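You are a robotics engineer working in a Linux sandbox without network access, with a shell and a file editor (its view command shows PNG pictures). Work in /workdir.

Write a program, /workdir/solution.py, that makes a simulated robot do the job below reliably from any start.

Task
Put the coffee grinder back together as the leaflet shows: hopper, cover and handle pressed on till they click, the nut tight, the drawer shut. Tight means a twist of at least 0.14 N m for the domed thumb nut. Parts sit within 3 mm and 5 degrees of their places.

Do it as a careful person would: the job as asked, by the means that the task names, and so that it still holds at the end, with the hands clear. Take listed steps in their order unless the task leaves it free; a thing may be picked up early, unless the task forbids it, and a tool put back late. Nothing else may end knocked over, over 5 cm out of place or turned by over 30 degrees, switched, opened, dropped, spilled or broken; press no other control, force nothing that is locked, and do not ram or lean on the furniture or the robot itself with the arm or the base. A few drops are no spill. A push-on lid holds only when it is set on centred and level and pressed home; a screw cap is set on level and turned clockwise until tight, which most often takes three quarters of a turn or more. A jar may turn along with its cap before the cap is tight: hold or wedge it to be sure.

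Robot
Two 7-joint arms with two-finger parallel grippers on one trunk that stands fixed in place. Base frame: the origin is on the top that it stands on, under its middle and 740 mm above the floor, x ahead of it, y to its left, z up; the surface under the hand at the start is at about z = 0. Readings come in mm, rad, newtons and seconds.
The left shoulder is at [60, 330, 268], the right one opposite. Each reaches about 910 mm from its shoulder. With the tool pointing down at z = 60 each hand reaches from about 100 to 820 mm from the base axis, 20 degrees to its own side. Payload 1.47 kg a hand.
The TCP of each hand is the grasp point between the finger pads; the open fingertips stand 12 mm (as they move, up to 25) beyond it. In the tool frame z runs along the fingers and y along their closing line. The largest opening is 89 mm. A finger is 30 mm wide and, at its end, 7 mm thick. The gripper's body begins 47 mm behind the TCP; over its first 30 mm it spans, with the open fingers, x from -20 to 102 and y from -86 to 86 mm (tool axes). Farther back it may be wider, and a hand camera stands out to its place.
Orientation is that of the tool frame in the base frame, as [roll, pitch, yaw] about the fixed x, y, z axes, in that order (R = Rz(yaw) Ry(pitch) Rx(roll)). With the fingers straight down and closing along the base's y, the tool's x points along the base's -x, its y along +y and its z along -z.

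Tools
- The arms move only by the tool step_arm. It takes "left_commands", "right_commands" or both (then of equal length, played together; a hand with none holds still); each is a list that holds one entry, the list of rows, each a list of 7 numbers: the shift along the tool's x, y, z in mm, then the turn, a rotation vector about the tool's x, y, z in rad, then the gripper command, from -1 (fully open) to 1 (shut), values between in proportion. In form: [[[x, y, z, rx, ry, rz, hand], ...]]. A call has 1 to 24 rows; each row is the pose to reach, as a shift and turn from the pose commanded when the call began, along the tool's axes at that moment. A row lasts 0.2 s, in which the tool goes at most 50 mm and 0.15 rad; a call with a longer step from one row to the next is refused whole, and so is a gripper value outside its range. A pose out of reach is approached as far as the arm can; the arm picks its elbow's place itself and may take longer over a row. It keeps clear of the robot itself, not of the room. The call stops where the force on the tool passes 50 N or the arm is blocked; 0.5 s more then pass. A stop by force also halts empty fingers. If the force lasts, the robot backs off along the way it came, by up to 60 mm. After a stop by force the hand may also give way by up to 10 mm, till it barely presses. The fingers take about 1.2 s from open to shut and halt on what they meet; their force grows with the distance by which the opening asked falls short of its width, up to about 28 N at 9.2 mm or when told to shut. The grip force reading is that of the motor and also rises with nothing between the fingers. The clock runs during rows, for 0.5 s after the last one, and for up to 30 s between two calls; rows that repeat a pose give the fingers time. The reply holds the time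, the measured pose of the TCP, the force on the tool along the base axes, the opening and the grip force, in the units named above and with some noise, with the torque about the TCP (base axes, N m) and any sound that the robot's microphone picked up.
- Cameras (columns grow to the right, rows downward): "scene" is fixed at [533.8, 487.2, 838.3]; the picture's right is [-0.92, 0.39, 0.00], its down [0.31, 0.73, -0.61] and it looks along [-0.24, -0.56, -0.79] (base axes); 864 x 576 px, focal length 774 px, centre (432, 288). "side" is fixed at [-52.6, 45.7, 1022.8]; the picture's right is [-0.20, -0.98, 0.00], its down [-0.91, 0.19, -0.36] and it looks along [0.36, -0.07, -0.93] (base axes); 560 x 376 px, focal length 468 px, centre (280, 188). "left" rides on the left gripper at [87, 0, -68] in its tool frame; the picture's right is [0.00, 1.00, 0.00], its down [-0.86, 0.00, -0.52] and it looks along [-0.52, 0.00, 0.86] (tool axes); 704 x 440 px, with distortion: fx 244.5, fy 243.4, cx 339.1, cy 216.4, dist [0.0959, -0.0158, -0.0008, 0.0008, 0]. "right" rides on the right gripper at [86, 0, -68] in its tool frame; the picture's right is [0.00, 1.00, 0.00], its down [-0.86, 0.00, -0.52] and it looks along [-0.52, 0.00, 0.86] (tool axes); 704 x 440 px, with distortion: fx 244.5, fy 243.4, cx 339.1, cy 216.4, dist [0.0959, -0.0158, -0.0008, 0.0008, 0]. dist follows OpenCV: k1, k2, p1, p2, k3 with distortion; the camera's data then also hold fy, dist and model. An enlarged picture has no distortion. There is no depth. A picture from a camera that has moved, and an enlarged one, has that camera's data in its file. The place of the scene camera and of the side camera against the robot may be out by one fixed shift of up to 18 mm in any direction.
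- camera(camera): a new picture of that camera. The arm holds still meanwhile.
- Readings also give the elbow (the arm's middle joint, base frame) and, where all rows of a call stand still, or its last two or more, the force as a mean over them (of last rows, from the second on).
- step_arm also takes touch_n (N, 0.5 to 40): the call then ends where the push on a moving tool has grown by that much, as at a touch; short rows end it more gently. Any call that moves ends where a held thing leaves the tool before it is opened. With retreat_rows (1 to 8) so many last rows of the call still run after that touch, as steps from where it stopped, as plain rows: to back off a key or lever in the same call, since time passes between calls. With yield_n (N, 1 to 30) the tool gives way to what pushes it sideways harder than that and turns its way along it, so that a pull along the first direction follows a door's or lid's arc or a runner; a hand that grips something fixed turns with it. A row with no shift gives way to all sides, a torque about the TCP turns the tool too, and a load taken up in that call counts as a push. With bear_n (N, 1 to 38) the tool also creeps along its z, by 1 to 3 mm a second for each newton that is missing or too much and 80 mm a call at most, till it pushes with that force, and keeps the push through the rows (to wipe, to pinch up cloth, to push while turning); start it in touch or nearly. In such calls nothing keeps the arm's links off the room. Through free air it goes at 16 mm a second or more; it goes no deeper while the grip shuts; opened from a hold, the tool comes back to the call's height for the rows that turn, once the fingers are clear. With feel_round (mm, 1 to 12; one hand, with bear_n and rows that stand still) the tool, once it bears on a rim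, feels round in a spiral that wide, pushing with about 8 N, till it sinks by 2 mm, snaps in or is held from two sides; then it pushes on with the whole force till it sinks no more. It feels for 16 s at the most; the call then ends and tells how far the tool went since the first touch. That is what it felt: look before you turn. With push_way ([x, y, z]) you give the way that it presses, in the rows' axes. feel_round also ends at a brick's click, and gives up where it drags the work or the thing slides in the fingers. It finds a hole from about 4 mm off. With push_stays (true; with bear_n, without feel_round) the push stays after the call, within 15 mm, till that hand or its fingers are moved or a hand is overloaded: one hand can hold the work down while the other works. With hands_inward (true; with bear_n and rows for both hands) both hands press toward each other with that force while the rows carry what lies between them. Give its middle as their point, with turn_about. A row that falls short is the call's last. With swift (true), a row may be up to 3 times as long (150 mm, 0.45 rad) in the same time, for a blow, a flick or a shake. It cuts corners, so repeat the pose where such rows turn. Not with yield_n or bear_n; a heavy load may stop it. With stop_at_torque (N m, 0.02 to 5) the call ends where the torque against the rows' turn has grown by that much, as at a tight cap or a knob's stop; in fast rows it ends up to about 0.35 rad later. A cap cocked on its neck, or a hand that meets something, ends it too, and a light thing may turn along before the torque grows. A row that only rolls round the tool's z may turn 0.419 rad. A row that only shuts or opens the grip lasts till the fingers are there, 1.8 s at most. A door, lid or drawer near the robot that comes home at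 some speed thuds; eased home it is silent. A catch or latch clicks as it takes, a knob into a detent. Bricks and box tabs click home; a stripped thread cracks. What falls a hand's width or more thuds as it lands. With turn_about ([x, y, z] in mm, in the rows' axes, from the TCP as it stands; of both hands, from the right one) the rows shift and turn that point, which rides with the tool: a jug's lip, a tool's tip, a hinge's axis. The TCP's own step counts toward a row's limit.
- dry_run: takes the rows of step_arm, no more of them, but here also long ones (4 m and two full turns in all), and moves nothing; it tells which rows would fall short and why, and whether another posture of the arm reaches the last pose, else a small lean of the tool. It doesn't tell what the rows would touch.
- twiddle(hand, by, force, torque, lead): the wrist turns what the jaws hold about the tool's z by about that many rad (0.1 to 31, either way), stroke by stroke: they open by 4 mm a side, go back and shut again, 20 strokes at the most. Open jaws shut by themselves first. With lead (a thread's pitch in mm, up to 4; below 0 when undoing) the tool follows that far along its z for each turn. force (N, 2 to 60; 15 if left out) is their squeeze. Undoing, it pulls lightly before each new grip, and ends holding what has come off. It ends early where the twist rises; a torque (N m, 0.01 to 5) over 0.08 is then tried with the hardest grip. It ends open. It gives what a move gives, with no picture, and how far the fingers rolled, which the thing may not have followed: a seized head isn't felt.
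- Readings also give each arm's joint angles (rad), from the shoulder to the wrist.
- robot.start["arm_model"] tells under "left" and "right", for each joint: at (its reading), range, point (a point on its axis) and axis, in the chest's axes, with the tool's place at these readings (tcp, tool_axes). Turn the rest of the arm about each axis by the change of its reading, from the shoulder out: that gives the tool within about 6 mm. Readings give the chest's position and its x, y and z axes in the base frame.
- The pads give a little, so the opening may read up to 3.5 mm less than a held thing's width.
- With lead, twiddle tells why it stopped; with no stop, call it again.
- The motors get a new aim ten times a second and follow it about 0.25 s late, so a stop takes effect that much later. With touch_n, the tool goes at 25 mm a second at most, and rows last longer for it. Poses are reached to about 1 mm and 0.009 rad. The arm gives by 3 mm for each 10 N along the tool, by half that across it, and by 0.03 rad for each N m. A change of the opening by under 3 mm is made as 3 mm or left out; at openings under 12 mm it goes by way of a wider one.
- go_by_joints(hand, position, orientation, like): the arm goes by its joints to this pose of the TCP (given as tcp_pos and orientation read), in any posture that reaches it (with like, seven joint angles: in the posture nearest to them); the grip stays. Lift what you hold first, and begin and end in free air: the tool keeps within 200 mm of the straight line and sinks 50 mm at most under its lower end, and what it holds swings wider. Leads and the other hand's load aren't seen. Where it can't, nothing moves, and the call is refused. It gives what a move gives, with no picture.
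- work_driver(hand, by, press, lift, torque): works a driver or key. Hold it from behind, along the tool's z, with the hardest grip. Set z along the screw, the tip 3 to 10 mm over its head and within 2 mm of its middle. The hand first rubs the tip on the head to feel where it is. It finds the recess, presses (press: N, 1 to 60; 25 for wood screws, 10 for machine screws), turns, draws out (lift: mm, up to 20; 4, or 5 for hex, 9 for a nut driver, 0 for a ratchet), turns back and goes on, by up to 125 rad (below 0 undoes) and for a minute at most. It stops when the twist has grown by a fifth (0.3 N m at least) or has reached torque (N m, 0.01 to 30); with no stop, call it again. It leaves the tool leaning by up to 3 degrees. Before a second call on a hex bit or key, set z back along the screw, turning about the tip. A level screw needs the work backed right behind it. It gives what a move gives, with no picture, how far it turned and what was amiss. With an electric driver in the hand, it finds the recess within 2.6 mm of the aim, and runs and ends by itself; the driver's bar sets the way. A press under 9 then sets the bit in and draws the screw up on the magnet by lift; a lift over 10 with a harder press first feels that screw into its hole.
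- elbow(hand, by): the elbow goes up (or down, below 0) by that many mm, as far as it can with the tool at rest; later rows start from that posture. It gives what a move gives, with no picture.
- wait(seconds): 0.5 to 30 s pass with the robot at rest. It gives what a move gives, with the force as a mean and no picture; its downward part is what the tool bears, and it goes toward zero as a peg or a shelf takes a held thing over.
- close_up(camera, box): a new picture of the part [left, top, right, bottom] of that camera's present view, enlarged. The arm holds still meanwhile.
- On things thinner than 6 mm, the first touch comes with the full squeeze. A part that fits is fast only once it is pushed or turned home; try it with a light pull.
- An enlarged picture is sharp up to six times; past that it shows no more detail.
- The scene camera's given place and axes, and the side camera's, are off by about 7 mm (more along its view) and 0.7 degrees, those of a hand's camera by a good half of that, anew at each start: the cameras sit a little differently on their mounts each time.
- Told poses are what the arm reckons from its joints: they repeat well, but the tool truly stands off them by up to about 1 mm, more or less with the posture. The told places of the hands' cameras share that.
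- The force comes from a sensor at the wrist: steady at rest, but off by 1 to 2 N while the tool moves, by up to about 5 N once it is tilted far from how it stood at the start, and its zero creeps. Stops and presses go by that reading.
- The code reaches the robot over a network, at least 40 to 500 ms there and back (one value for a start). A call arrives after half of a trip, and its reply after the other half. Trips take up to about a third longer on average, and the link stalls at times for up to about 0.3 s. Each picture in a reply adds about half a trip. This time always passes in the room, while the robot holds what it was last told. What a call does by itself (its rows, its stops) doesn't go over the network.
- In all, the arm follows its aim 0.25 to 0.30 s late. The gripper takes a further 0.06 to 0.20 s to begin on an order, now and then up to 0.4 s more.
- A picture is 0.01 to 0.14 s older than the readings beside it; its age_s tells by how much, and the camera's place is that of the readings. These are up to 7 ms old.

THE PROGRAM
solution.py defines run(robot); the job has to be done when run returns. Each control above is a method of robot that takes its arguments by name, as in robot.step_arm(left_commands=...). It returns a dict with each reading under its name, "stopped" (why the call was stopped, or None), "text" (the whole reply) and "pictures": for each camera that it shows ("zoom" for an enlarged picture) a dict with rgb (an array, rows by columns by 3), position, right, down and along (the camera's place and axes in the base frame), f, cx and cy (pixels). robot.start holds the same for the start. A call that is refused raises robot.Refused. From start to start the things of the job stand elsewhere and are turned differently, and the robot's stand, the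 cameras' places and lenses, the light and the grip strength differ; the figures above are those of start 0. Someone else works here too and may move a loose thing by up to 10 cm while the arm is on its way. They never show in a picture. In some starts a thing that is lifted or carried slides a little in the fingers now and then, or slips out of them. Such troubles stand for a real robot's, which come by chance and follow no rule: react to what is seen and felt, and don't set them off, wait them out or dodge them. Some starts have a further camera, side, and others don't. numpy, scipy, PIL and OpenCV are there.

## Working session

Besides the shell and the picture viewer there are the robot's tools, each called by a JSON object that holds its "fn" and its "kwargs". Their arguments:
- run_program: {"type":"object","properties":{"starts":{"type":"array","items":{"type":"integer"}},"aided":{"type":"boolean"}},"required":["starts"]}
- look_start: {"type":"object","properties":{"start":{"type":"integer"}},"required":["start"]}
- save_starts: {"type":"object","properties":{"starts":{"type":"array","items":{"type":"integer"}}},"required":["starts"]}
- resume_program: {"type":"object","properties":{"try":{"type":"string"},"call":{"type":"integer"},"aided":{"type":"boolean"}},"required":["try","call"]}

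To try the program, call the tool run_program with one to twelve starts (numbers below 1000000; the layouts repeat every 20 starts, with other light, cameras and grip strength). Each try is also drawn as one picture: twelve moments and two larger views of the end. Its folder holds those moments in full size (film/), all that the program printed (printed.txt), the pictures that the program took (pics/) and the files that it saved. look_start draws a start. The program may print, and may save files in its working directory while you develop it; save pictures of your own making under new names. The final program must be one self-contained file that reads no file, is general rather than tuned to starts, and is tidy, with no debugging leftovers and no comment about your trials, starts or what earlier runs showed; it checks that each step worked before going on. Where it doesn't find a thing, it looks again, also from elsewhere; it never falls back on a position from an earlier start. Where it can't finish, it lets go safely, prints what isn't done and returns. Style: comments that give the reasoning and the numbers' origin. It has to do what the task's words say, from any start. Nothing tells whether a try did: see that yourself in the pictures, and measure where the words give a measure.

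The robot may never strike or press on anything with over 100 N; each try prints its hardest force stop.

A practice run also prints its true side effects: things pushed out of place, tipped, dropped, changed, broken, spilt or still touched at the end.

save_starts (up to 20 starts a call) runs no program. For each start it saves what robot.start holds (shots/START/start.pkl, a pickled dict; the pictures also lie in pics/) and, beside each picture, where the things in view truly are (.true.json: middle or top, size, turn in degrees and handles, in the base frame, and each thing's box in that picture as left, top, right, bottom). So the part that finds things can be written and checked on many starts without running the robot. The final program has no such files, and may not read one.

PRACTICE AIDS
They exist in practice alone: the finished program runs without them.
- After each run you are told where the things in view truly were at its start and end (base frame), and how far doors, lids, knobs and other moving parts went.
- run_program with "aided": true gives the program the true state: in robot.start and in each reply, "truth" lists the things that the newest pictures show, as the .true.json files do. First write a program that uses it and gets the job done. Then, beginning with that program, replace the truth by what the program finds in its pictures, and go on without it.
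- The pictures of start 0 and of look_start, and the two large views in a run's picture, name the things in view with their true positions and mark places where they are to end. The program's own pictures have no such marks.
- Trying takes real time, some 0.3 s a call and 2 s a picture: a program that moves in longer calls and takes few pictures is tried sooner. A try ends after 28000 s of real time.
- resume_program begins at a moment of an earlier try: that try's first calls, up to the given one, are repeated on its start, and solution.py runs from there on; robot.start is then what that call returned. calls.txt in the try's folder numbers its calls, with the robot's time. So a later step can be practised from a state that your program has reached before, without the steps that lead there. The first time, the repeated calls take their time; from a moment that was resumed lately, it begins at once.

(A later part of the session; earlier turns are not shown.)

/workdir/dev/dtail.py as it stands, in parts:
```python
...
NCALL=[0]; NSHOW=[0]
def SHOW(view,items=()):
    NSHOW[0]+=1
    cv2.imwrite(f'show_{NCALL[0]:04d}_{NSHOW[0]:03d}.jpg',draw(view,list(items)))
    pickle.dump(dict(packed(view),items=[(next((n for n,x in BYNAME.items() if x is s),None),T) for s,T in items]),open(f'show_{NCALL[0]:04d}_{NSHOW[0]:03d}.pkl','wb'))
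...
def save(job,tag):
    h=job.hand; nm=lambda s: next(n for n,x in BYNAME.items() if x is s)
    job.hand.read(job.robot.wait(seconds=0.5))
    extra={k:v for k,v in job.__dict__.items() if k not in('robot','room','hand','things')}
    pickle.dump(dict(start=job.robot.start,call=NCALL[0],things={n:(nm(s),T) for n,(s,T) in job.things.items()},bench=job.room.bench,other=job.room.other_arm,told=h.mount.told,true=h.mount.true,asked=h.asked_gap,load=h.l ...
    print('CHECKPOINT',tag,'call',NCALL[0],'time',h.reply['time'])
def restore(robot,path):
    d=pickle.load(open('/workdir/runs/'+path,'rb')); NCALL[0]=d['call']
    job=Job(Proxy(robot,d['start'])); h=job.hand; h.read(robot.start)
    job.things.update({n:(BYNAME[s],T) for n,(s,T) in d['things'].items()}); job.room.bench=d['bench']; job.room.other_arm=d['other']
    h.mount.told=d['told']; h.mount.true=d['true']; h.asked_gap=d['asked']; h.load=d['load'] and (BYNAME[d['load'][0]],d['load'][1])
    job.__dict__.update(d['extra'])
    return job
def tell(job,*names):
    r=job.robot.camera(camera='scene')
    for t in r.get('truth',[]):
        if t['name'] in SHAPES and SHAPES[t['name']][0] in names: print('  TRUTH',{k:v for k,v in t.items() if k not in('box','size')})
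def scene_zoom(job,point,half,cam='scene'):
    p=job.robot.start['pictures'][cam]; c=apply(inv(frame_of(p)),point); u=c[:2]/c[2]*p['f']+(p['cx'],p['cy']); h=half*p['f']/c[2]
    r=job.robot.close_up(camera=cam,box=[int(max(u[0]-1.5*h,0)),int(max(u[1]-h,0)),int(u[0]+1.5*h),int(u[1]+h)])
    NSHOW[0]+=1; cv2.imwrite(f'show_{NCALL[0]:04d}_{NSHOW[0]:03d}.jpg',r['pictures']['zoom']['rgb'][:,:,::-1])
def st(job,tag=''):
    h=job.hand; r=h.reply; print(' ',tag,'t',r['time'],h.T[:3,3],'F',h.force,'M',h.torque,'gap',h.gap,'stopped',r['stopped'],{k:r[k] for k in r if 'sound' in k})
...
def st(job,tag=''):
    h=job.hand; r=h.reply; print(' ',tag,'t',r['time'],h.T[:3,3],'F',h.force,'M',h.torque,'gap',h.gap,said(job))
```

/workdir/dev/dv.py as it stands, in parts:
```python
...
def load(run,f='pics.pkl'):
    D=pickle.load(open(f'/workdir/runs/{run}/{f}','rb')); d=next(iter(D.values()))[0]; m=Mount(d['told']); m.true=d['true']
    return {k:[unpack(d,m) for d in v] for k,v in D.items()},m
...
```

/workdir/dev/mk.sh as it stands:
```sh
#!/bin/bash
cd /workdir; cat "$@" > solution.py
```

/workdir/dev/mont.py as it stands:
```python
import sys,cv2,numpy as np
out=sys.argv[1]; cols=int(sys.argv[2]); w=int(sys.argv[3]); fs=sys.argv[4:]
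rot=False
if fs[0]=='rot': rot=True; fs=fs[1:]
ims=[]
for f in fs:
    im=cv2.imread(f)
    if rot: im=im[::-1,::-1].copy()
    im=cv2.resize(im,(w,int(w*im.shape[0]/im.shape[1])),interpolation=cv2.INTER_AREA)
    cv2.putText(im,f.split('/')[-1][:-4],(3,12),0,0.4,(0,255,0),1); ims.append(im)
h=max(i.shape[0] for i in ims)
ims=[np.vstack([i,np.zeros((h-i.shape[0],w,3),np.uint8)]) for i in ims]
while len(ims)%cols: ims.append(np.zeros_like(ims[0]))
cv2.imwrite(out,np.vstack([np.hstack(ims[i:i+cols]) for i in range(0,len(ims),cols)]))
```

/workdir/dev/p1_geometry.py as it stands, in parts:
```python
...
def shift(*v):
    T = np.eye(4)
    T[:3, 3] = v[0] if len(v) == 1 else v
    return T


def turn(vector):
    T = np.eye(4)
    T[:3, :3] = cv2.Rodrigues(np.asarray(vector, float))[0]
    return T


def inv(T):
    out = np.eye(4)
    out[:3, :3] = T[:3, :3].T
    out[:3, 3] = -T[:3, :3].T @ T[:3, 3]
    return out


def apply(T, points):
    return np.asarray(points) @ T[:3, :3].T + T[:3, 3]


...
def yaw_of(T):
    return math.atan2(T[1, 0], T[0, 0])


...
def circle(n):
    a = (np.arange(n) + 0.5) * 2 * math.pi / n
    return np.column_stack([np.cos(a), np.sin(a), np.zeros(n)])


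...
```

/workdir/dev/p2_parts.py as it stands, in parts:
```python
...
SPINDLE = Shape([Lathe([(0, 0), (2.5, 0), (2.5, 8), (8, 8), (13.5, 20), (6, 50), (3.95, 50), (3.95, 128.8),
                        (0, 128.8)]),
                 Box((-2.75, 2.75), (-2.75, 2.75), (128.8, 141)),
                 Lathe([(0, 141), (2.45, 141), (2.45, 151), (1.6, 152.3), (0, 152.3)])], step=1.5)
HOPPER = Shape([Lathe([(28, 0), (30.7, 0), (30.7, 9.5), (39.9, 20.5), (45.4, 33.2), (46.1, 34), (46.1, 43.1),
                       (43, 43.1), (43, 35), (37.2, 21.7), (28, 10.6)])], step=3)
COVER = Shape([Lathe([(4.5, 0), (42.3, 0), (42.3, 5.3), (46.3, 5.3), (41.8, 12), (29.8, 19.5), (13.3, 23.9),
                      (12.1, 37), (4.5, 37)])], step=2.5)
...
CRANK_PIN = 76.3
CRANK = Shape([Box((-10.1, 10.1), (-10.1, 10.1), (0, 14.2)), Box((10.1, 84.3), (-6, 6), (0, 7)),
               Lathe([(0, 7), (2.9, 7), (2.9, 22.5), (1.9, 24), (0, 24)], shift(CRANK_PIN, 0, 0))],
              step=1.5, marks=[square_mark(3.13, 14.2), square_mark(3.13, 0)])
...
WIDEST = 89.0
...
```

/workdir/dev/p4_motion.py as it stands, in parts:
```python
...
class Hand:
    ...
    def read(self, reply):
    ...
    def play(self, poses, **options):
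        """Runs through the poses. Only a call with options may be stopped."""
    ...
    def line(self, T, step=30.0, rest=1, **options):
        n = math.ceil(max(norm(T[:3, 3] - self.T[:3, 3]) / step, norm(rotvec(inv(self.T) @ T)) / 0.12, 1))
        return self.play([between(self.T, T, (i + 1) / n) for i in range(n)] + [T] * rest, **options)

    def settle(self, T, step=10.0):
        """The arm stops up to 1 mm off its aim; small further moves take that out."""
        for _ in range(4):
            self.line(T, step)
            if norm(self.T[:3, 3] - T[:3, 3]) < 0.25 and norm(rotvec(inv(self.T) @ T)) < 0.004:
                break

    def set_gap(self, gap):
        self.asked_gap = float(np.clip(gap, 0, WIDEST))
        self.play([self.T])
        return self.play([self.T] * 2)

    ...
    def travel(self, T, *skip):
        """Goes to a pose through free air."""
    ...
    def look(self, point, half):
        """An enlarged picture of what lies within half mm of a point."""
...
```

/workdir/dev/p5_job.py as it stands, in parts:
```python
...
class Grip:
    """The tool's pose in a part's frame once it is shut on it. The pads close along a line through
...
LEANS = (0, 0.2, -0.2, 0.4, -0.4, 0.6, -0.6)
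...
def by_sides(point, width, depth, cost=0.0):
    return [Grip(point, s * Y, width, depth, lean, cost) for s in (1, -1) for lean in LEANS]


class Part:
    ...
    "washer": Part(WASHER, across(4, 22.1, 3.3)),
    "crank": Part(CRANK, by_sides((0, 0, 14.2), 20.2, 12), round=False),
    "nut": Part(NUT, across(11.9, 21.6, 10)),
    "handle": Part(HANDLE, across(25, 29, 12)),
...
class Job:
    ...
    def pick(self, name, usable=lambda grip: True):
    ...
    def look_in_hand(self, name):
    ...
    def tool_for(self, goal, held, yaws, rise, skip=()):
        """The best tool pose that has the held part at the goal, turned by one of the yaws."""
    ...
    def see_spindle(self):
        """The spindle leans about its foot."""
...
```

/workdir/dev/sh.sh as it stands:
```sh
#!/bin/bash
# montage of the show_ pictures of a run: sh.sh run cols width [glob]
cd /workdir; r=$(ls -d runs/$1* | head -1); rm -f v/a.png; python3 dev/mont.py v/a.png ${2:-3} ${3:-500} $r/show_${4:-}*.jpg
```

{"fn": "resume_program", "kwargs": {"try": "014_start6", "call": 195, "aided": true}}

```text
start 6: the program ran to its end; ended at 296 s after 43 calls; force stops 0; side effects: none; picture: runs/015_start6/film.png
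truly, at the start (base frame, mm): grounds drawer middle [256.0, -319.0, 29.0], turned 98.0 degrees; burr ring middle [173.0, 72.0, 26.0], turned 12.0 degrees; burr spindle middle [425.0, -230.0, 86.0], turned -90.0 degrees; knurled collar middle [425.0, -300.0, 20.0], turned -90.0 degrees; fibre washer middle [365.0, -300.0, 20.0], turned -90.0 degrees; grinder crank middle [397.0, -364.0, 12.0], turned -169.0 degrees; bean hopper middle [425.0, 26.0, 32.0], turned 165.0 degrees; hopper cover middle [293.0, 65.0, 29.0], turned -90.0 degrees; domed thumb nut middle [370.0, -230.0, 20.0], turned -90.0 degrees; crank handle middle [236.0, 163.0, 17.0], turned 17.0 degrees; grinder housing middle [370.0, -105.0, 58.0], turned -90.0 degrees; blue hand towel middle [158.0, -537.0, 585.0], its own corners [[285.0, -536.0, 433.0], [48.0, -529.0, 444.0], [23.0, -540.0, 456.0], [293.0, -547.0, 461.0]], 6% lying open; coffee grinder leaflet middle [586.0, -257.0, 133.0], turned -91.0 degrees; coffee grinder work board middle [315.0, -105.0, 21.0], turned -90.0 degrees
truly, at the end (base frame, mm): grounds drawer middle [354.0, -105.0, 39.0], turned -90.0 degrees; burr ring middle [371.0, -106.0, 99.0], turned 4.0 degrees; burr spindle middle [370.0, -105.0, 139.0], turned -87.0 degrees; knurled collar middle [425.0, -300.0, 20.0], turned -90.0 degrees; fibre washer middle [365.0, -300.0, 20.0], turned -90.0 degrees; grinder crank middle [397.0, -364.0, 12.0], turned -169.0 degrees; bean hopper middle [371.0, -105.0, 127.0], turned -68.0 degrees; hopper cover middle [371.0, -105.0, 160.0], turned -122.0 degrees; domed thumb nut middle [370.0, -230.0, 20.0], turned -90.0 degrees; crank handle middle [236.0, 163.0, 17.0], turned 17.0 degrees; grinder housing middle [371.0, -105.0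, 58.0], turned -90.0 degrees; coffee grinder work board middle [315.0, -105.0, 21.0], turned -90.0 degrees; blue hand towel middle [158.0, -537.0, 585.0], its own corners [[285.0, -536.0, 433.0], [48.0, -529.0, 444.0], [23.0, -540.0, 456.0], [293.0, -547.0, 461.0]], 6% lying open; coffee grinder leaflet middle [586.0, -257.0, 133.0], turned -91.0 degrees
_pos', 'left_orientation', 'left_ft_force', 'left_torque', 'left_finger_gap', 'left_grip_force', 'left_joint angles', 'left_elbow', 'right_tcp_pos', 'right_orientation', 'right_ft_force', 'right_torque', 'right_finger_gap', 'right_grip_force', 'right_joint angles', 'right_elbow', "left joints allow a turn about the tool's z of", 'chest position', 'chest axes', 'heard', 'truth', 'pictures'])
  TRUTH {'name': 'bean hopper', 'centre': [371.0, -105.0, 127.0], 'yaw': -68.0, 'tilt': 0, 'foot_top_z': [105.0, 148.0]}
  TRUTH {'name': 'burr spindle', 'centre': [370.0, -105.0, 139.0], 'yaw': -87.0, 'tilt': 0, 'foot_top_z': [63.0, 215.0]}
  TRUTH {'name': 'bean hopper', 'centre': [371.0, -105.0, 127.0], 'yaw': -68.0, 'tilt': 0, 'foot_top_z': [105.0, 148.0]}
CHECKPOINT hopper call 202 time 250.6
cover seen [292.25  66.68  10.5 ] yaw -90.00 tilt 0.00 0.36 lean 0
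gap 25.2 [-0.4  0.2  0.6]
lifted 25.2 [-0.3  0.2 -0.9]
cover in hand [-0.7  -0.06 -0.15] [-1.43 -0.84  1.67] 0.35
   t 269.6 [292.6  66.9 110.8] F [-0.3  0.2 -0.9] M [-0.03 -0.05  0.01] gap 25.2 
cover in hand [0.43 0.13 0.36] [1.01 0.97 0.65] 0.36
CHECKPOINT coverover call 227 time 279.1
  cover down t 286.2 [ 370.5 -103.6  194.2] F [-0.5  0.6  0.5] M [-0.03 -0.04  0.01] gap 25.2 stopped in row 5 (left hand): TOUCH
[ -0.012   0.272 132.215] stopped in row 5 (left hand): TOUCH
  TRUTH {'name': 'burr spindle', 'centre': [370.0, -105.0, 139.0], 'yaw': -87.0, 'tilt': 0, 'foot_top_z': [63.0, 215.0]}
  TRUTH {'name': 'hopper cover', 'centre': [371.0, -105.0, 161.0], 'yaw': -122.0, 'tilt': 0, 'foot_top_z': [142.0, 180.0]}
CHECKPOINT coverdown call 231 time 287.5
  press cover t 290.3 [ 370.6 -103.6  192.5] F [-7.1  9.3 19.4] M [0.2  0.08 0.08] gap 25.2 heard: snap
  TRUTH {'name': 'burr spindle', 'centre': [371.0, -105.0, 139.0], 'yaw': -87.0, 'tilt': 0, 'foot_top_z': [63.0, 215.0]}
  TRUTH {'name': 'bean hopper', 'centre': [371.0, -105.0, 127.0], 'yaw': -68.0, 'tilt': 0, 'foot_top_z': [105.0, 148.0]}
  TRUTH {'name': 'hopper cover', 'centre': [371.0, -105.0, 160.0], 'yaw': -123.0, 'tilt': 0, 'foot_top_z': [141.0, 178.0]}
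  TRUTH {'name': 'burr spindle', 'centre': [370.0, -105.0, 139.0], 'yaw': -87.0, 'tilt': 0, 'foot_top_z': [63.0, 215.0]}
  TRUTH {'name': 'bean hopper', 'centre': [371.0, -105.0, 127.0], 'yaw': -68.0, 'tilt': 0, 'foot_top_z': [105.0, 148.0]}
  TRUTH {'name': 'hopper cover', 'centre': [371.0, -105.0, 160.0], 'yaw': -122.0, 'tilt': 0, 'foot_top_z': [141.0, 178.0]}
CHECKPOINT cover call 238 time 295.6
```

```bash
cd /workdir; cat runs/015_start6/printed.txt | head -8
```

```text
  press t 246.9 [ 369.2 -103.6  157.2] F [-1.3 -1.8  2.2] M [ 0.05 -0.14 -0.06] gap 76.4 heard: snap
dict_keys(['stopped', 'text', 'time', 'left_tcp_pos', 'left_orientation', 'left_ft_force', 'left_torque', 'left_finger_gap', 'left_grip_force', 'left_joint angles', 'left_elbow', 'right_tcp_pos', 'right_orientation', 'right_ft_force', 'right_torque', 'right_finger_gap', 'right_grip_force', 'right_joint angles', 'right_elbow', "left joints allow a turn about the tool's z of", 'chest position', 'chest axes', 'heard', 'truth', 'pictures'])
  TRUTH {'name': 'bean hopper', 'centre': [371.0, -105.0, 127.0], 'yaw': -68.0, 'tilt': 0, 'foot_top_z': [105.0, 148.0]}
  TRUTH {'name': 'burr spindle', 'centre': [370.0, -105.0, 139.0], 'yaw': -87.0, 'tilt': 0, 'foot_top_z': [63.0, 215.0]}
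  TRUTH {'name': 'bean hopper', 'centre': [371.0, -105.0, 127.0], 'yaw': -68.0, 'tilt': 0, 'foot_top_z': [105.0, 148.0]}
CHECKPOINT hopper call 202 time 250.6
cover seen [292.25  66.68  10.5 ] yaw -90.00 tilt 0.00 0.36 lean 0
gap 25.2 [-0.4  0.2  0.6]
```

```bash
cd /workdir; cat > dev/e10.py <<'E'
YAWS=np.arange(24)*math.pi/12
def thread_on(job,name,z,yaws,extra=0):
    hand=job.hand; H=job.things['housing'][1]; S=job.things['spindle'][1]
    tip=apply(S,152.3*Z)
    job.pick(name); st(job)
    goal=job.tool_for(shift(tip[0],tip[1],H[2,3]+z)@turn(yaw_of(S)*Z),hand.load[1],yaws,60)
    up=tip[2]-goal[2,3]
    hand.travel(shift(0,0,up+15)@goal@inv(hand.load[1]))
    job.look_in_hand(name)
    tool=goal@inv(hand.load[1])
    hand.settle(shift(0,0,up+3)@tool); scene_zoom(job,tip,30)
    SHOW(hand.look(tip,25),[(SPINDLE,S),(hand.load[0],hand.T@hand.load[1])])
    save(job,name+'over')
    hand.line(shift(0,0,-4)@tool,2,touch_n=4); st(job,name+' down'); print((inv(H)@hand.T@hand.load[1])[:3,3])
    tell(job,name,'spindle')
    return goal
def drop(job,name,goal,gap):
    hand=job.hand
    hand.set_gap(gap); job.things[name]=hand.load[0],goal; hand.load=None
    hand.line(shift(0,0,55)@hand.T); tell(job,name,'spindle')
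def run(robot):
    job=restore(robot,'015_start6/ck_coverdown.pkl'); hand=job.hand
    H=job.things['housing'][1]
    grip=float(np.clip(1 - 2 * hand.asked_gap / WIDEST, -1, 1))
    for i in range(9):
        hand.read(job.robot.step_arm(left_commands=[[[0,0,2,0,0,0,grip]]])); st(job,f'step {i}')
        if hand.force[2]>36: break
    hand.set_gap(42); hand.load=None; job.things['cover']=COVER,H@shift(0,0,131)
    hand.line(shift(0,0,50)@hand.T); tell(job,'cover','spindle','hopper')
    job.see_spindle()
    save(job,'cover')
    drop(job,'collar',thread_on(job,'collar',168,YAWS),44)
    save(job,'collar')
    drop(job,'washer',thread_on(job,'washer',176.2,YAWS),36)
    save(job,'washer')
    job.things['crank']=CRANK,shift(0,0,0)@job.things['crank'][1]
    goal=thread_on(job,'crank',180.2,[0])
    save(job,'crankdown')
E
dev/mk.sh dev/p[1-5]_*.py dev/dtail.py dev/e10.py
```

```text
(no output)
```

{"fn": "resume_program", "kwargs": {"try": "015_start6", "call": 231, "aided": true}}

```text
start 6: the program crashed; ended at 376 s after 84 calls; force stops 0; side effects: none; picture: runs/016_start6/film.png
truly, at the start (base frame, mm): grounds drawer middle [256.0, -319.0, 29.0], turned 98.0 degrees; burr ring middle [173.0, 72.0, 26.0], turned 12.0 degrees; burr spindle middle [425.0, -230.0, 86.0], turned -90.0 degrees; knurled collar middle [425.0, -300.0, 20.0], turned -90.0 degrees; fibre washer middle [365.0, -300.0, 20.0], turned -90.0 degrees; grinder crank middle [397.0, -364.0, 12.0], turned -169.0 degrees; bean hopper middle [425.0, 26.0, 32.0], turned 165.0 degrees; hopper cover middle [293.0, 65.0, 29.0], turned -90.0 degrees; domed thumb nut middle [370.0, -230.0, 20.0], turned -90.0 degrees; crank handle middle [236.0, 163.0, 17.0],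 turned 17.0 degrees; grinder housing middle [370.0, -105.0, 58.0], turned -90.0 degrees; blue hand towel middle [158.0, -537.0, 585.0], its own corners [[285.0, -536.0, 433.0], [48.0, -529.0, 444.0], [23.0, -540.0, 456.0], [293.0, -547.0, 461.0]], 6% lying open; coffee grinder leaflet middle [586.0, -257.0, 133.0], turned -91.0 degrees; coffee grinder work board middle [315.0, -105.0, 21.0], turned -90.0 degrees
truly, at the end (base frame, mm): grounds drawer middle [354.0, -105.0, 39.0], turned -90.0 degrees; burr ring middle [371.0, -106.0, 99.0], turned 4.0 degrees; burr spindle middle [366.0, -110.0, 139.0], turned -86.0 degrees; knurled collar middle [385.0, -99.0, 121.0], turned -51.0 degrees; fibre washer middle [377.0, -121.0, 121.0], turned -56.0 degrees; grinder crank middle [397.0, -364.0, 12.0], turned -169.0 degrees; bean hopper middle [371.0, -105.0, 127.0], turned -68.0 degrees; hopper cover middle [295.0, 66.0, 29.0], turned -92.0 degrees; domed thumb nut middle [370.0, -230.0, 20.0], turned -90.0 degrees; crank handle middle [236.0, 163.0, 17.0], turned 17.0 degrees; grinder housing middle [371.0, -105.0, 58.0], turned -90.0 degrees; blue hand towel middle [158.0, -537.0, 585.0], its own corners [[285.0, -536.0, 433.0], [48.0, -529.0, 444.0], [23.0, -540.0, 456.0], [293.0, -547.0, 461.0]], 6% lying open; coffee grinder work board middle [315.0, -105.0, 21.0], turned -90.0 degrees; coffee grinder leaflet middle [586.0, -257.0, 133.0], turned -91.0 degrees
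08 -0.45  0.74] 0.5
CHECKPOINT collarover call 276 time 334.5
  collar down t 336.1 [ 366.4 -104.9  242.9] F [-0.1 -0.5  0.6] M [ 0.08 -0.06  0.03] gap 29.6 stopped in row 5 (left hand): TOUCH
[ -2.319  -3.429 204.984]
  TRUTH {'name': 'burr spindle', 'centre': [366.0, -110.0, 139.0], 'yaw': -86.0, 'tilt': 6, 'foot_top_z': [61.0, 216.0]}
  TRUTH {'name': 'knurled collar', 'centre': [369.0, -109.0, 219.0], 'yaw': -62.0, 'tilt': 0, 'foot_top_z': [214.0, 223.0]}
  TRUTH {'name': 'burr spindle', 'centre': [366.0, -110.0, 139.0], 'yaw': -86.0, 'tilt': 6, 'foot_top_z': [61.0, 216.0]}
  TRUTH {'name': 'knurled collar', 'centre': [385.0, -99.0, 121.0], 'yaw': -51.0, 'tilt': 159, 'foot_top_z': [110.0, 131.0]}
CHECKPOINT collar call 283 time 341.1
washer seen [ 364.34 -298.18   18.  ] yaw -90.00 tilt 0.00 0.49 lean 0
gap 21.6 [-0.5 -0.1  0.4]
lifted 21.6 [-0.7 -0.1 -0.4]
washer in hand [-1.36 -0.49 -0.48] [-1.61  0.9   0.48] 0.53
   t 356.8 [ 364.4 -297.7   93.1] F [-0.7 -0.1 -0.4] M [ 0.02 -0.11  0.01] gap 21.6 
washer in hand [-0.12 -0.44 -0.56] [-0.04  0.24 -0.05] 0.53
CHECKPOINT washerover call 308 time 368.7
  washer down t 370.7 [ 368.7 -109.3  239.6] F [-0.6 -0.1  0.6] M [ 0.06 -0.08  0.01] gap 21.6 stopped in row 7 (left hand): TOUCH
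[ -2.355  -3.875 202.107]
  TRUTH {'name': 'burr spindle', 'centre': [366.0, -110.0, 139.0], 'yaw': -86.0, 'tilt': 6, 'foot_top_z': [61.0, 216.0]}
  TRUTH {'name': 'fibre washer', 'centre': [370.0, -111.0, 217.0], 'yaw': -106.0, 'tilt': 2, 'foot_top_z': [214.0, 219.0]}
  TRUTH {'name': 'burr spindle', 'centre': [366.0, -110.0, 139.0], 'yaw': -86.0, 'tilt': 6, 'foot_top_z': [61.0, 216.0]}
  TRUTH {'name': 'fibre washer', 'centre': [377.0, -121.0, 121.0], 'yaw': -56.0, 'tilt': 158, 'foot_top_z': [114.0, 128.0]}
CHECKPOINT washer call 315 time 375.6
Traceback (most recent call last):
  File "solution.py", line 1096, in run
    goal=thread_on(job,'crank',180.2,[0])
  File "solution.py", line 1064, in thread_on
    job.pick(name); st(job)
    ~~~~~~~~^^^^^^
  File "solution.py", line 925, in pick
    grip, gap = self.plan_grip(name, usable)
                ~~~~~~~~~~~~~~^^^^^^^^^^^^^^
  File "solution.py", line 920, in plan_grip
    raise Trouble("no way to grip the " + name)
<run_path>.Trouble: no way to grip the crank
```

```bash
cd /workdir; dev/sh.sh 016 5 330; cat runs/016_start6/printed.txt | head -34
```

```text
  step 0 t 285.5 [ 371.1 -103.6  239.3] F [-0.6  0.3  2.8] M [-0.05 -0.11  0.01] gap 0.0 
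  step 1 t 286.4 [ 371.3 -104.5  239.2] F [-0.4  0.2  5.5] M [-0.03 -0.08  0.01] gap 0.0 
  step 2 t 287.2 [ 371.2 -104.6  239.2] F [-0.2  0.   8. ] M [-0.01 -0.04  0.02] gap 0.0 
  step 3 t 288.0 [ 371.8 -105.3  239.2] F [-0.2  0.1 10.3] M [-0.03 -0.05  0.02] gap 0.0 
  step 4 t 288.9 [ 372.5 -105.3  238.9] F [-0.1  0.3 13. ] M [-0.06 -0.04  0.02] gap 0.0 
  step 5 t 289.7 [ 372.7 -106.1  238.8] F [-0.2  0.2 15.5] M [-0.08 -0.08  0.01] gap 0.0 
  step 6 t 290.5 [ 373.  -107.   239.1] F [-0.3 -0.1 17.9] M [-0.06 -0.11  0.02] gap 0.0 
  step 7 t 291.4 [ 372.9 -107.3  239. ] F [-0.4 -0.2 19.2] M [-0.05 -0.12  0.02] gap 0.0 
  step 8 t 292.2 [ 373.7 -108.2  238.7] F [ 0.1 -0.4 22.5] M [-0.06 -0.08  0.01] gap 0.0 
  TRUTH {'name': 'burr spindle', 'centre': [366.0, -110.0, 139.0], 'yaw': -86.0, 'tilt': 6, 'foot_top_z': [61.0, 216.0]}
  TRUTH {'name': 'bean hopper', 'centre': [371.0, -105.0, 127.0], 'yaw': -68.0, 'tilt': 0, 'foot_top_z': [105.0, 148.0]}
  TRUTH {'name': 'hopper cover', 'centre': [295.0, 66.0, 29.0], 'yaw': -92.0, 'tilt': 0, 'foot_top_z': [10.0, 47.0]}
spindle [ 0.06 -0.09 53.29] yaw -90.51 tilt 1.67 tip [ -2.309  -3.845 205.522] 0.06
CHECKPOINT cover call 251 time 306.8
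collar seen [ 425.11 -298.06   15.9 ] yaw -90.00 tilt 0.00 0.48 lean 0.2
gap 29.6 [-0.1 -0.3 -0.1]
lifted 29.6 [-0.4  0.  -0.6]
collar in hand [-0.8   0.45  1.13] [-0.55  0.01  0.43] 0.47
   t 323.0 [ 424.4 -294.2   94.7] F [-0.4  0.  -0.6] M [ 0.01 -0.06  0.03] gap 29.6 
collar in hand [ 0.01 -0.11  0.56] [ 0.08 -0.45  0.74] 0.5
CHECKPOINT collarover call 276 time 334.5
  collar down t 336.1 [ 366.4 -104.9  242.9] F [-0.1 -0.5  0.6] M [ 0.08 -0.06  0.03] gap 29.6 stopped in row 5 (left hand): TOUCH
[ -2.319  -3.429 204.984]
  TRUTH {'name': 'burr spindle', 'centre': [366.0, -110.0, 139.0], 'yaw': -86.0, 'tilt': 6, 'foot_top_z': [61.0, 216.0]}
  TRUTH {'name': 'knurled collar', 'centre': [369.0, -109.0, 219.0], 'yaw': -62.0, 'tilt': 0, 'foot_top_z': [214.0, 223.0]}
  TRUTH {'name': 'burr spindle', 'centre': [366.0, -110.0, 139.0], 'yaw': -86.0, 'tilt': 6, 'foot_top_z': [61.0, 216.0]}
  TRUTH {'name': 'knurled collar', 'centre': [385.0, -99.0, 121.0], 'yaw': -51.0, 'tilt': 159, 'foot_top_z': [110.0, 131.0]}
CHECKPOINT collar call 283 time 341.1
washer seen [ 364.34 -298.18   18.  ] yaw -90.00 tilt 0.00 0.49 lean 0
gap 21.6 [-0.5 -0.1  0.4]
lifted 21.6 [-0.7 -0.1 -0.4]
washer in hand [-1.36 -0.49 -0.48] [-1.61  0.9   0.48] 0.53
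   t 356.8 [ 364.4 -297.7   93.1] F [-0.7 -0.1 -0.4] M [ 0.02 -0.11  0.01] gap 21.6 
washer in hand [-0.12 -0.44 -0.56] [-0.04  0.24 -0.05] 0.53
```

View /workdir/v/a.png

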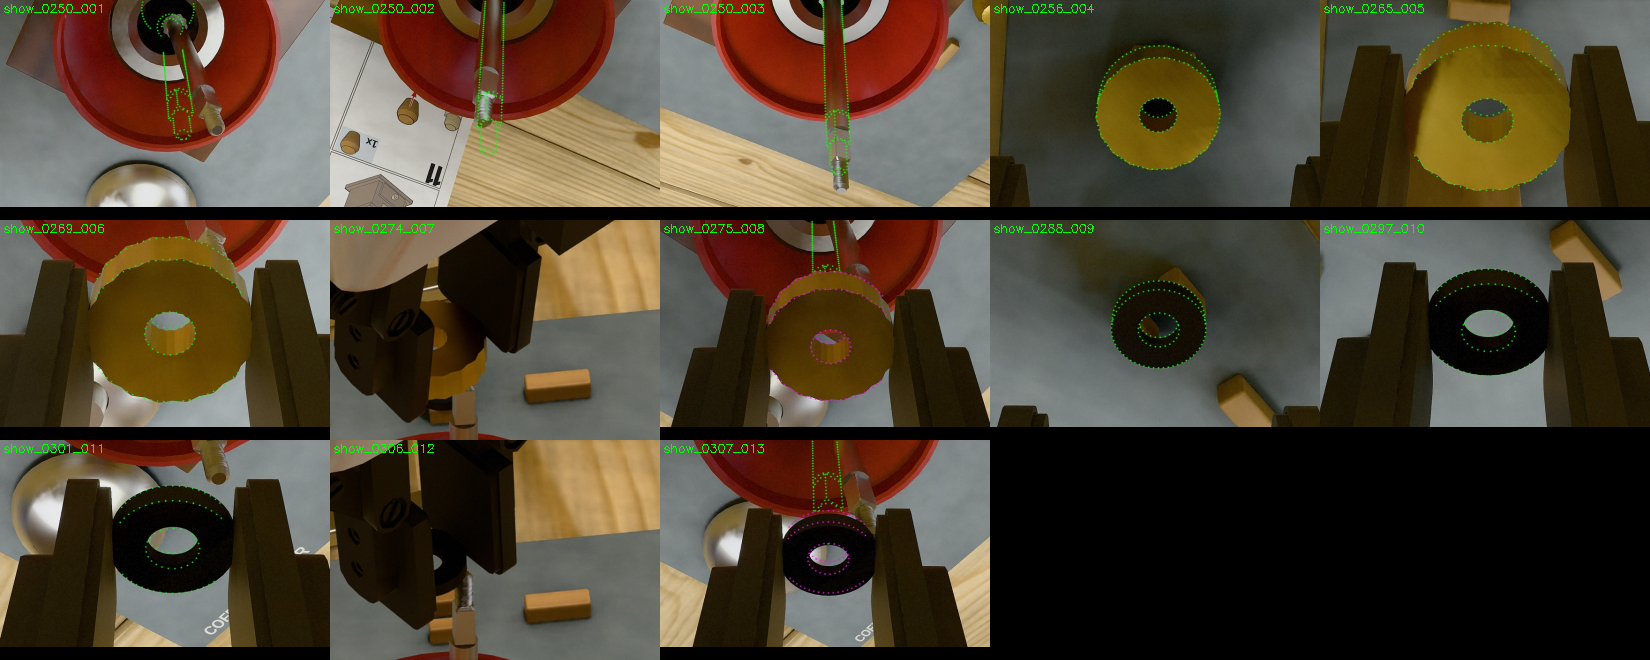

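```bash
cd /workdir; python3 - <<'E'
s=open('/workdir/dev/p5_job.py').read()
s=s.replace('''Part(CRANK, by_sides((0, 0, 14.2), 20.2, 12), round=False)''','''Part(CRANK, by_sides((0, 0, 14.2), 20.2, 12)
                  + [Grip((CRANK_PIN, 0, 24), way, 5.8, 15, lean, 3) for way in circle(24) for lean in LEANS], round=False)''')
open('/workdir/dev/p5_job.py','w').write(s)
s=open('/workdir/dev/e10.py').read()
a=s.index("def run(robot)")
open('/workdir/dev/ecommon.py','w').write(s[:a]+'''
def press(job,force,way=-Z,rows=15):
    hand=job.hand
    hand.play([hand.T]*rows,bear_n=force,push_way=(way@hand.T[:3,:3]).tolist()); st(job,f'bear {force}')
''')
E
cat > dev/e11.py <<'E'
def run(robot):
    job=restore(robot,'012_start6/ck_hopperset.pkl'); hand=job.hand
    H=job.things['housing'][1]; NCALL[0]=195; hand.read(job.robot.wait(seconds=0.5)); hand.asked_gap=82; tool=shift(0,0,-5)@hand.T
    hand.set_gap(87)
    hand.line(shift(0,0,-8)@tool,1.5,touch_n=4); st(job,'touch')
    for f in (12,20,28,36):
        press(job,f)
        if 'heard' in hand.reply: break
    hand.line(shift(0,0,10)@tool); hand.line(hand.T@shift(0,0,-40)); tell(job,'hopper')
    job.things['hopper']=HOPPER,H@shift(0,0,95)
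    job.pick('cover'); st(job)
    goal=job.tool_for(H@shift(0,0,132),hand.load[1],YAWS,90)
    hand.travel(shift(0,0,88)@goal@inv(hand.load[1]))
    job.look_in_hand('cover')
    tool=goal@inv(hand.load[1])
    hand.settle(shift(0,0,77)@tool)
    hand.line(shift(0,0,-4)@tool,3,touch_n=4); st(job,'cover down'); print((inv(H)@hand.T@hand.load[1])[:3,3])
    for f in (12,20,28,36):
        press(job,f)
        if 'heard' in hand.reply: break
    hand.line(hand.T)
    hand.set_gap(42); hand.load=None; job.things['cover']=COVER,H@shift(0,0,131)
    hand.line(shift(0,0,50)@hand.T); tell(job,'cover','spindle')
    job.see_spindle()
    save(job,'cover')
    drop(job,'collar',thread_on(job,'collar',168,YAWS),44)
    save(job,'collar')
    drop(job,'washer',thread_on(job,'washer',176.2,YAWS),36)
    save(job,'washer')
    job.pick('crank'); st(job)
    goal=job.tool_for(H@shift(-150,-60,0),hand.load[1],[-math.pi/2],50)
    hand.travel(shift(0,0,30)@goal@inv(hand.load[1])); job.look_in_hand('crank')
    hand.line(shift(0,0,-4)@goal@inv(hand.load[1]),3,touch_n=4); st(job,'staged')
    drop(job,'crank',goal,20)
    save(job,'staged')
    goal=thread_on(job,'crank',180.2,[0])
    save(job,'crankdown')
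E
dev/mk.sh dev/p[1-5]_*.py dev/dtail.py dev/ecommon.py dev/e11.py
```

```text
(no output)
```

{"fn": "resume_program", "kwargs": {"try": "014_start6", "call": 195, "aided": true}}

```text
start 6: the program crashed; ended at 418 s after 130 calls; force stops 0; side effects: box grinder crank is still touched; picture: runs/017_start6/film.png
truly, at the start (base frame, mm): grounds drawer middle [256.0, -319.0, 29.0], turned 98.0 degrees; burr ring middle [173.0, 72.0, 26.0], turned 12.0 degrees; burr spindle middle [425.0, -230.0, 86.0], turned -90.0 degrees; knurled collar middle [425.0, -300.0, 20.0], turned -90.0 degrees; fibre washer middle [365.0, -300.0, 20.0], turned -90.0 degrees; grinder crank middle [397.0, -364.0, 12.0], turned -169.0 degrees; bean hopper middle [425.0, 26.0, 32.0], turned 165.0 degrees; hopper cover middle [293.0, 65.0, 29.0], turned -90.0 degrees; domed thumb nut middle [370.0, -230.0, 20.0], turned -90.0 degrees; crank handle middle [236.0, 163.0, 17.0], turned 17.0 degrees; grinder housing middle [370.0, -105.0, 58.0], turned -90.0 degrees; blue hand towel middle [158.0, -537.0, 585.0], its own corners [[285.0, -536.0, 433.0], [48.0, -529.0, 444.0], [23.0, -540.0, 456.0], [293.0, -547.0, 461.0]], 6% lying open; coffee grinder leaflet middle [586.0, -257.0, 133.0], turned -91.0 degrees; coffee grinder work board middle [315.0, -105.0, 21.0], turned -90.0 degrees
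truly, at the end (base frame, mm): grounds drawer middle [354.0, -106.0, 39.0], turned -90.0 degrees; burr ring middle [370.0, -107.0, 99.0], turned 5.0 degrees; burr spindle middle [373.0, -110.0, 139.0], turned -86.0 degrees; knurled collar middle [376.0, -114.0, 201.0], turned -53.0 degrees; fibre washer middle [377.0, -116.0, 207.0], turned -117.0 degrees; grinder crank middle [397.0, -363.0, 61.0], turned -169.0 degrees; bean hopper middle [362.0, -127.0, 133.0], turned -57.0 degrees; hopper cover middle [375.0, -112.0, 178.0], turned -121.0 degrees; domed thumb nut middle [370.0, -230.0, 20.0], turned -90.0 degrees; crank handle middle [236.0, 163.0, 17.0], turned 17.0 degrees; coffee grinder leaflet middle [586.0, -257.0, 133.0], turned -91.0 degrees; grinder housing middle [371.0, -106.0, 58.0], turned -90.0 degrees; coffee grinder work board middle [315.0, -105.0, 21.0], turned -90.0 degrees; blue hand towel middle [158.0, -537.0, 585.0], its own corners [[285.0, -536.0, 433.0], [48.0, -529.0, 444.0], [23.0, -540.0, 456.0], [293.0, -547.0, 461.0]], 6% lying open
.3 -0.7] M [ 0.04 -0.04  0.02] gap 29.6 stopped in row 14 (left hand): TOUCH
[  4.624  -7.75  186.226]
  TRUTH {'name': 'burr spindle', 'centre': [373.0, -110.0, 139.0], 'yaw': -87.0, 'tilt': 4, 'foot_top_z': [62.0, 216.0]}
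  TRUTH {'name': 'knurled collar', 'centre': [376.0, -113.0, 201.0], 'yaw': -54.0, 'tilt': 3, 'foot_top_z': [195.0, 206.0]}
  TRUTH {'name': 'burr spindle', 'centre': [373.0, -110.0, 139.0], 'yaw': -87.0, 'tilt': 4, 'foot_top_z': [62.0, 216.0]}
  TRUTH {'name': 'knurled collar', 'centre': [376.0, -113.0, 201.0], 'yaw': -53.0, 'tilt': 3, 'foot_top_z': [195.0, 206.0]}
CHECKPOINT collar call 279 time 366.9
washer seen [ 364.08 -298.54   18.  ] yaw -90.00 tilt 0.00 0.48 lean 0
gap 21.6 [-0.5 -0.3 -0.1]
lifted 21.6 [-0.5 -0.3 -0.3]
washer in hand [-1.   -0.44 -0.31] [-1.78  0.68  0.75] 0.51
   t 382.2 [ 364.3 -299.1   93.9] F [-0.5 -0.3 -0.3] M [ 0.05 -0.09  0.01] gap 21.6 
washer in hand [-0.46 -0.99 -1.35] [-0.76  0.32 -0.27] 0.53
CHECKPOINT washerover call 304 time 392.8
  washer down t 395.5 [ 375.8 -114.1  231.6] F [-0.4  0.   0.1] M [ 0.06 -0.05  0.02] gap 21.6 stopped in row 11 (left hand): TOUCH
[  4.926  -8.736 192.894]
  TRUTH {'name': 'burr spindle', 'centre': [373.0, -111.0, 139.0], 'yaw': -86.0, 'tilt': 4, 'foot_top_z': [62.0, 216.0]}
  TRUTH {'name': 'fibre washer', 'centre': [377.0, -117.0, 208.0], 'yaw': -116.0, 'tilt': 2, 'foot_top_z': [205.0, 210.0]}
  TRUTH {'name': 'burr spindle', 'centre': [373.0, -110.0, 139.0], 'yaw': -86.0, 'tilt': 4, 'foot_top_z': [62.0, 216.0]}
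  TRUTH {'name': 'fibre washer', 'centre': [377.0, -116.0, 207.0], 'yaw': -117.0, 'tilt': 3, 'foot_top_z': [204.0, 210.0]}
CHECKPOINT washer call 311 time 400.4
crank seen [ 432.98 -354.99    0.  ] yaw -168.62 tilt 0.00 0.31 lean 0.2
gap 6.0 [ 0.  -0.3 -0.7]
lifted 6.0 [ 0.1 -0.1 -1.4]
crank in hand [-0.66 -0.63  0.3 ] [-0.36  0.33 -0.6 ] 0.43
   t 417.8 [ 356.3 -368.6   85.4] F [ 0.1 -0.1 -1.4] M [0.   0.02 0.02] gap 6.0 
Traceback (most recent call last):
  File "solution.py", line 1116, in run
    hand.travel(shift(0,0,30)@goal@inv(hand.load[1])); job.look_in_hand('crank')
                ~~~~~~~~~~~~~^~~~~
ValueError: matmul: Input operand 1 does not have enough dimensions (has 0, gufunc core with signature (n?,k),(k,m?)->(n?,m?) requires 1)
```

```bash
cd /workdir; dev/sh.sh 017 6 280; cat runs/017_start6/printed.txt | head -48
```

```text
  touch t 247.0 [ 369.2 -103.4  169. ] F [-1.1  0.2  1.1] M [ 0.   -0.15 -0.03] gap 86.8 stopped in row 7 (left hand): TOUCH
  bear 12 t 250.6 [ 368.9 -103.3  143.3] F [-1.2  0.3  0.9] M [-0.04 -0.16 -0.02] gap 87.2 
  bear 20 t 254.3 [ 372.5 -105.3  137.4] F [ 0.2  2.5 20.1] M [-0.55 -0.17 -0.01] gap 88.4 
  bear 28 t 257.9 [ 373.6 -105.8  136.6] F [-0.5  4.3 27.7] M [-0.78 -0.15 -0.01] gap 88.8 
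  bear 36 t 261.5 [ 375.8 -107.4  134.9] F [ 0.2  5.7 37.4] M [-1.   -0.07 -0.08] gap 89.2 
  TRUTH {'name': 'bean hopper', 'centre': [360.0, -122.0, 133.0], 'yaw': -55.0, 'tilt': 13, 'foot_top_z': [98.0, 168.0]}
cover seen [292.01  66.1   10.5 ] yaw -90.00 tilt 0.00 0.38 lean 0
gap 25.2 [-0.5  0.6 -0.3]
lifted 25.2 [-0.5 -0.1 -1.1]
cover in hand [-0.17 -0.51 -0.32] [-1.21 -0.78  0.6 ] 0.35
   t 282.6 [291.4  66.  111.6] F [-0.5 -0.1 -1.1] M [ 0.01 -0.09  0.01] gap 25.2 
cover in hand [0.04 0.61 1.3 ] [ 0.91  1.06 -1.04] 0.34
  cover down t 296.0 [ 371.1 -104.6  210.7] F [-0.1 -0.3  0.1] M [ 0.02 -0.12  0.02] gap 25.2 stopped in row 23 (left hand): TOUCH
[  0.567  -0.41  149.85 ]
  bear 12 t 299.6 [ 371.7 -106.   210.6] F [-0.1  1.8 10.9] M [ 0.04 -0.11 -0.01] gap 25.2 
  bear 20 t 303.3 [ 372.4 -107.4  210.3] F [-0.4  0.4 18.3] M [ 0.02 -0.11  0.02] gap 25.2 
  bear 28 t 306.9 [ 374.  -109.1  208.2] F [-1.2  1.8 27.6] M [ 0.09 -0.04  0.  ] gap 25.6 
  bear 36 t 310.6 [ 374.6 -110.2  207.7] F [-1.7  1.5 35.2] M [ 0.11  0.02 -0.01] gap 25.6 
  TRUTH {'name': 'burr spindle', 'centre': [373.0, -110.0, 139.0], 'yaw': -87.0, 'tilt': 4, 'foot_top_z': [62.0, 216.0]}
  TRUTH {'name': 'hopper cover', 'centre': [374.0, -112.0, 178.0], 'yaw': -121.0, 'tilt': 3, 'foot_top_z': [156.0, 200.0]}
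spindle [-0.17 -0.05 52.78] yaw -85.91 tilt 3.60 tip [  4.61   -8.333 204.781] 0.12
CHECKPOINT cover call 245 time 325.9
collar seen [ 424.93 -298.45   15.9 ] yaw -90.00 tilt 0.00 0.51 lean 0.2
gap 29.6 [-0.7 -0.1  0.4]
lifted 29.6 [-0.5  0.  -0.9]
collar in hand [ 0.37 -0.07  1.54] [-0.24  0.03 -1.44] 0.45
   t 343.9 [ 424.5 -294.5   94.5] F [-0.5  0.  -0.9] M [-0.01 -0.09  0.03] gap 29.6 
collar in hand [ 0.03  0.28 -0.49] [-0.42 -0.12  0.83] 0.45
CHECKPOINT collarover call 272 time 357.8
  collar down t 361.2 [ 372.9 -108.3  224.3] F [-0.2 -0.3 -0.7] M [ 0.04 -0.04  0.02] gap 29.6 stopped in row 14 (left hand): TOUCH
[  4.624  -7.75  186.226]
  TRUTH {'name': 'burr spindle', 'centre': [373.0, -110.0, 139.0], 'yaw': -87.0, 'tilt': 4, 'foot_top_z': [62.0, 216.0]}
  TRUTH {'name': 'knurled collar', 'centre': [376.0, -113.0, 201.0], 'yaw': -54.0, 'tilt': 3, 'foot_top_z': [195.0, 206.0]}
  TRUTH {'name': 'burr spindle', 'centre': [373.0, -110.0, 139.0], 'yaw': -87.0, 'tilt': 4, 'foot_top_z': [62.0, 216.0]}
  TRUTH {'name': 'knurled collar', 'centre': [376.0, -113.0, 201.0], 'yaw': -53.0, 'tilt': 3, 'foot_top_z': [195.0, 206.0]}
CHECKPOINT collar call 279 time 366.9
washer seen [ 364.08 -298.54   18.  ] yaw -90.00 tilt 0.00 0.48 lean 0
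gap 21.6 [-0.5 -0.3 -0.1]
lifted 21.6 [-0.5 -0.3 -0.3]
washer in hand [-1.   -0.44 -0.31] [-1.78  0.68  0.75] 0.51
   t 382.2 [ 364.3 -299.1   93.9] F [-0.5 -0.3 -0.3] M [ 0.05 -0.09  0.01] gap 21.6 
washer in hand [-0.46 -0.99 -1.35] [-0.76  0.32 -0.27] 0.53
CHECKPOINT washerover call 304 time 392.8
  washer down t 395.5 [ 375.8 -114.1  231.6] F [-0.4  0.   0.1] M [ 0.06 -0.05  0.02] gap 21.6 stopped in row 11 (left hand): TOUCH
[  4.926  -8.736 192.894]
  TRUTH {'name': 'burr spindle', 'centre': [373.0, -111.0, 139.0], 'yaw': -86.0, 'tilt': 4, 'foot_top_z': [62.0, 216.0]}
  TRUTH {'name': 'fibre washer', 'centre': [377.0, -117.0, 208.0], 'yaw': -116.0, 'tilt': 2, 'foot_top_z': [205.0, 210.0]}
  TRUTH {'name': 'burr spindle', 'centre': [373.0, -110.0, 139.0], 'yaw': -86.0, 'tilt': 4, 'foot_top_z': [62.0, 216.0]}
```

View /workdir/v/a.png

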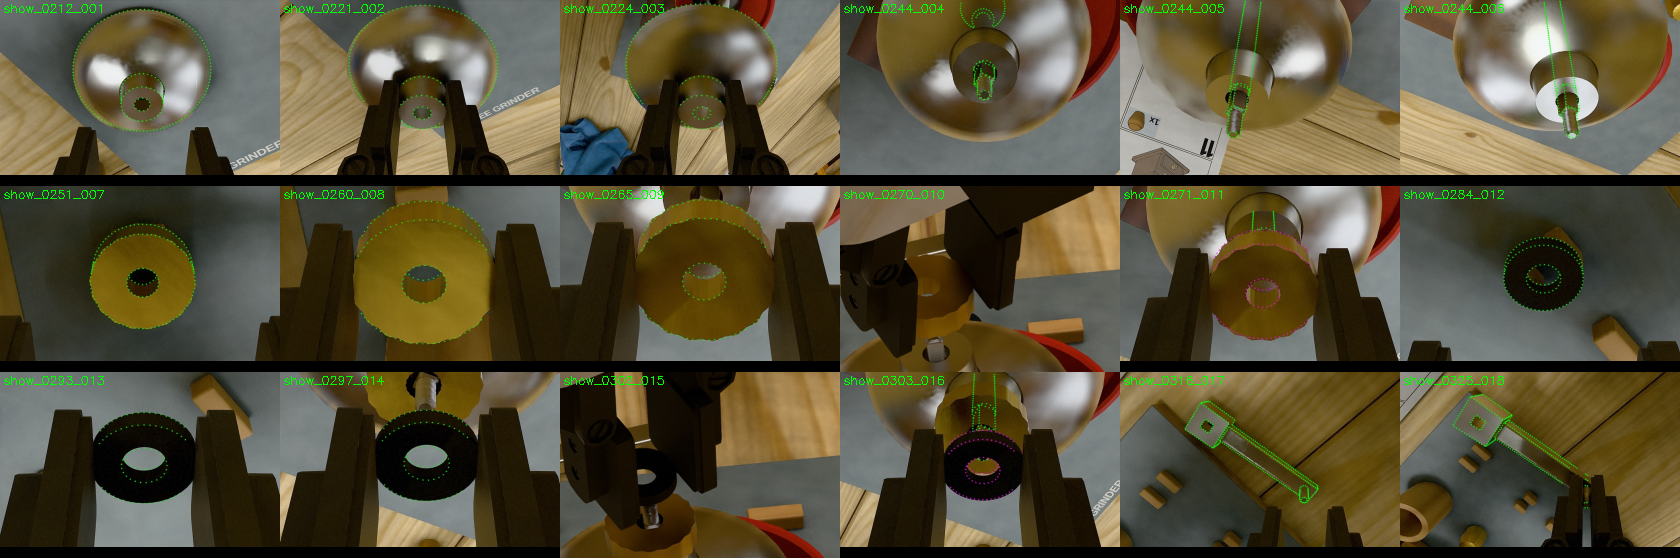

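```bash
cd /workdir; cat > dev/e12.py <<'E'
def run(robot):
    job=restore(robot,'012_start6/ck_hopperset.pkl'); hand=job.hand
    H=job.things['housing'][1]; NCALL[0]=195; hand.read(job.robot.wait(seconds=0.5)); hand.asked_gap=82; tool=shift(0,0,-5)@hand.T
    print(tool)
    hand.line(shift(0,0,10)@tool)
    hand.set_gap(64)
    hand.line(shift(0,0,-9)@tool,2,touch_n=4); st(job,'in')
    hand.set_gap(89); st(job,'spread'); print(hand.reply['left_grip_force'])
    tell(job,'hopper'); SHOW(hand.look(apply(H,(0,0,130)),60))
    for f in (8,14,20,28,36):
        press(job,f,rows=10)
        if 'heard' in hand.reply: break
    tell(job,'hopper'); SHOW(hand.look(apply(H,(0,0,130)),60))
    hand.line(hand.T); st(job,'eased')
    hand.set_gap(60); st(job,'shut')
    hand.line(shift(0,0,10)@tool); hand.line(hand.T@shift(0,0,-40)); tell(job,'hopper','spindle')
    job.things['hopper']=HOPPER,H@shift(0,0,95)
    save(job,'hopper')
E
dev/mk.sh dev/p[1-5]_*.py dev/dtail.py dev/ecommon.py dev/e12.py
```

```text
(no output)
```

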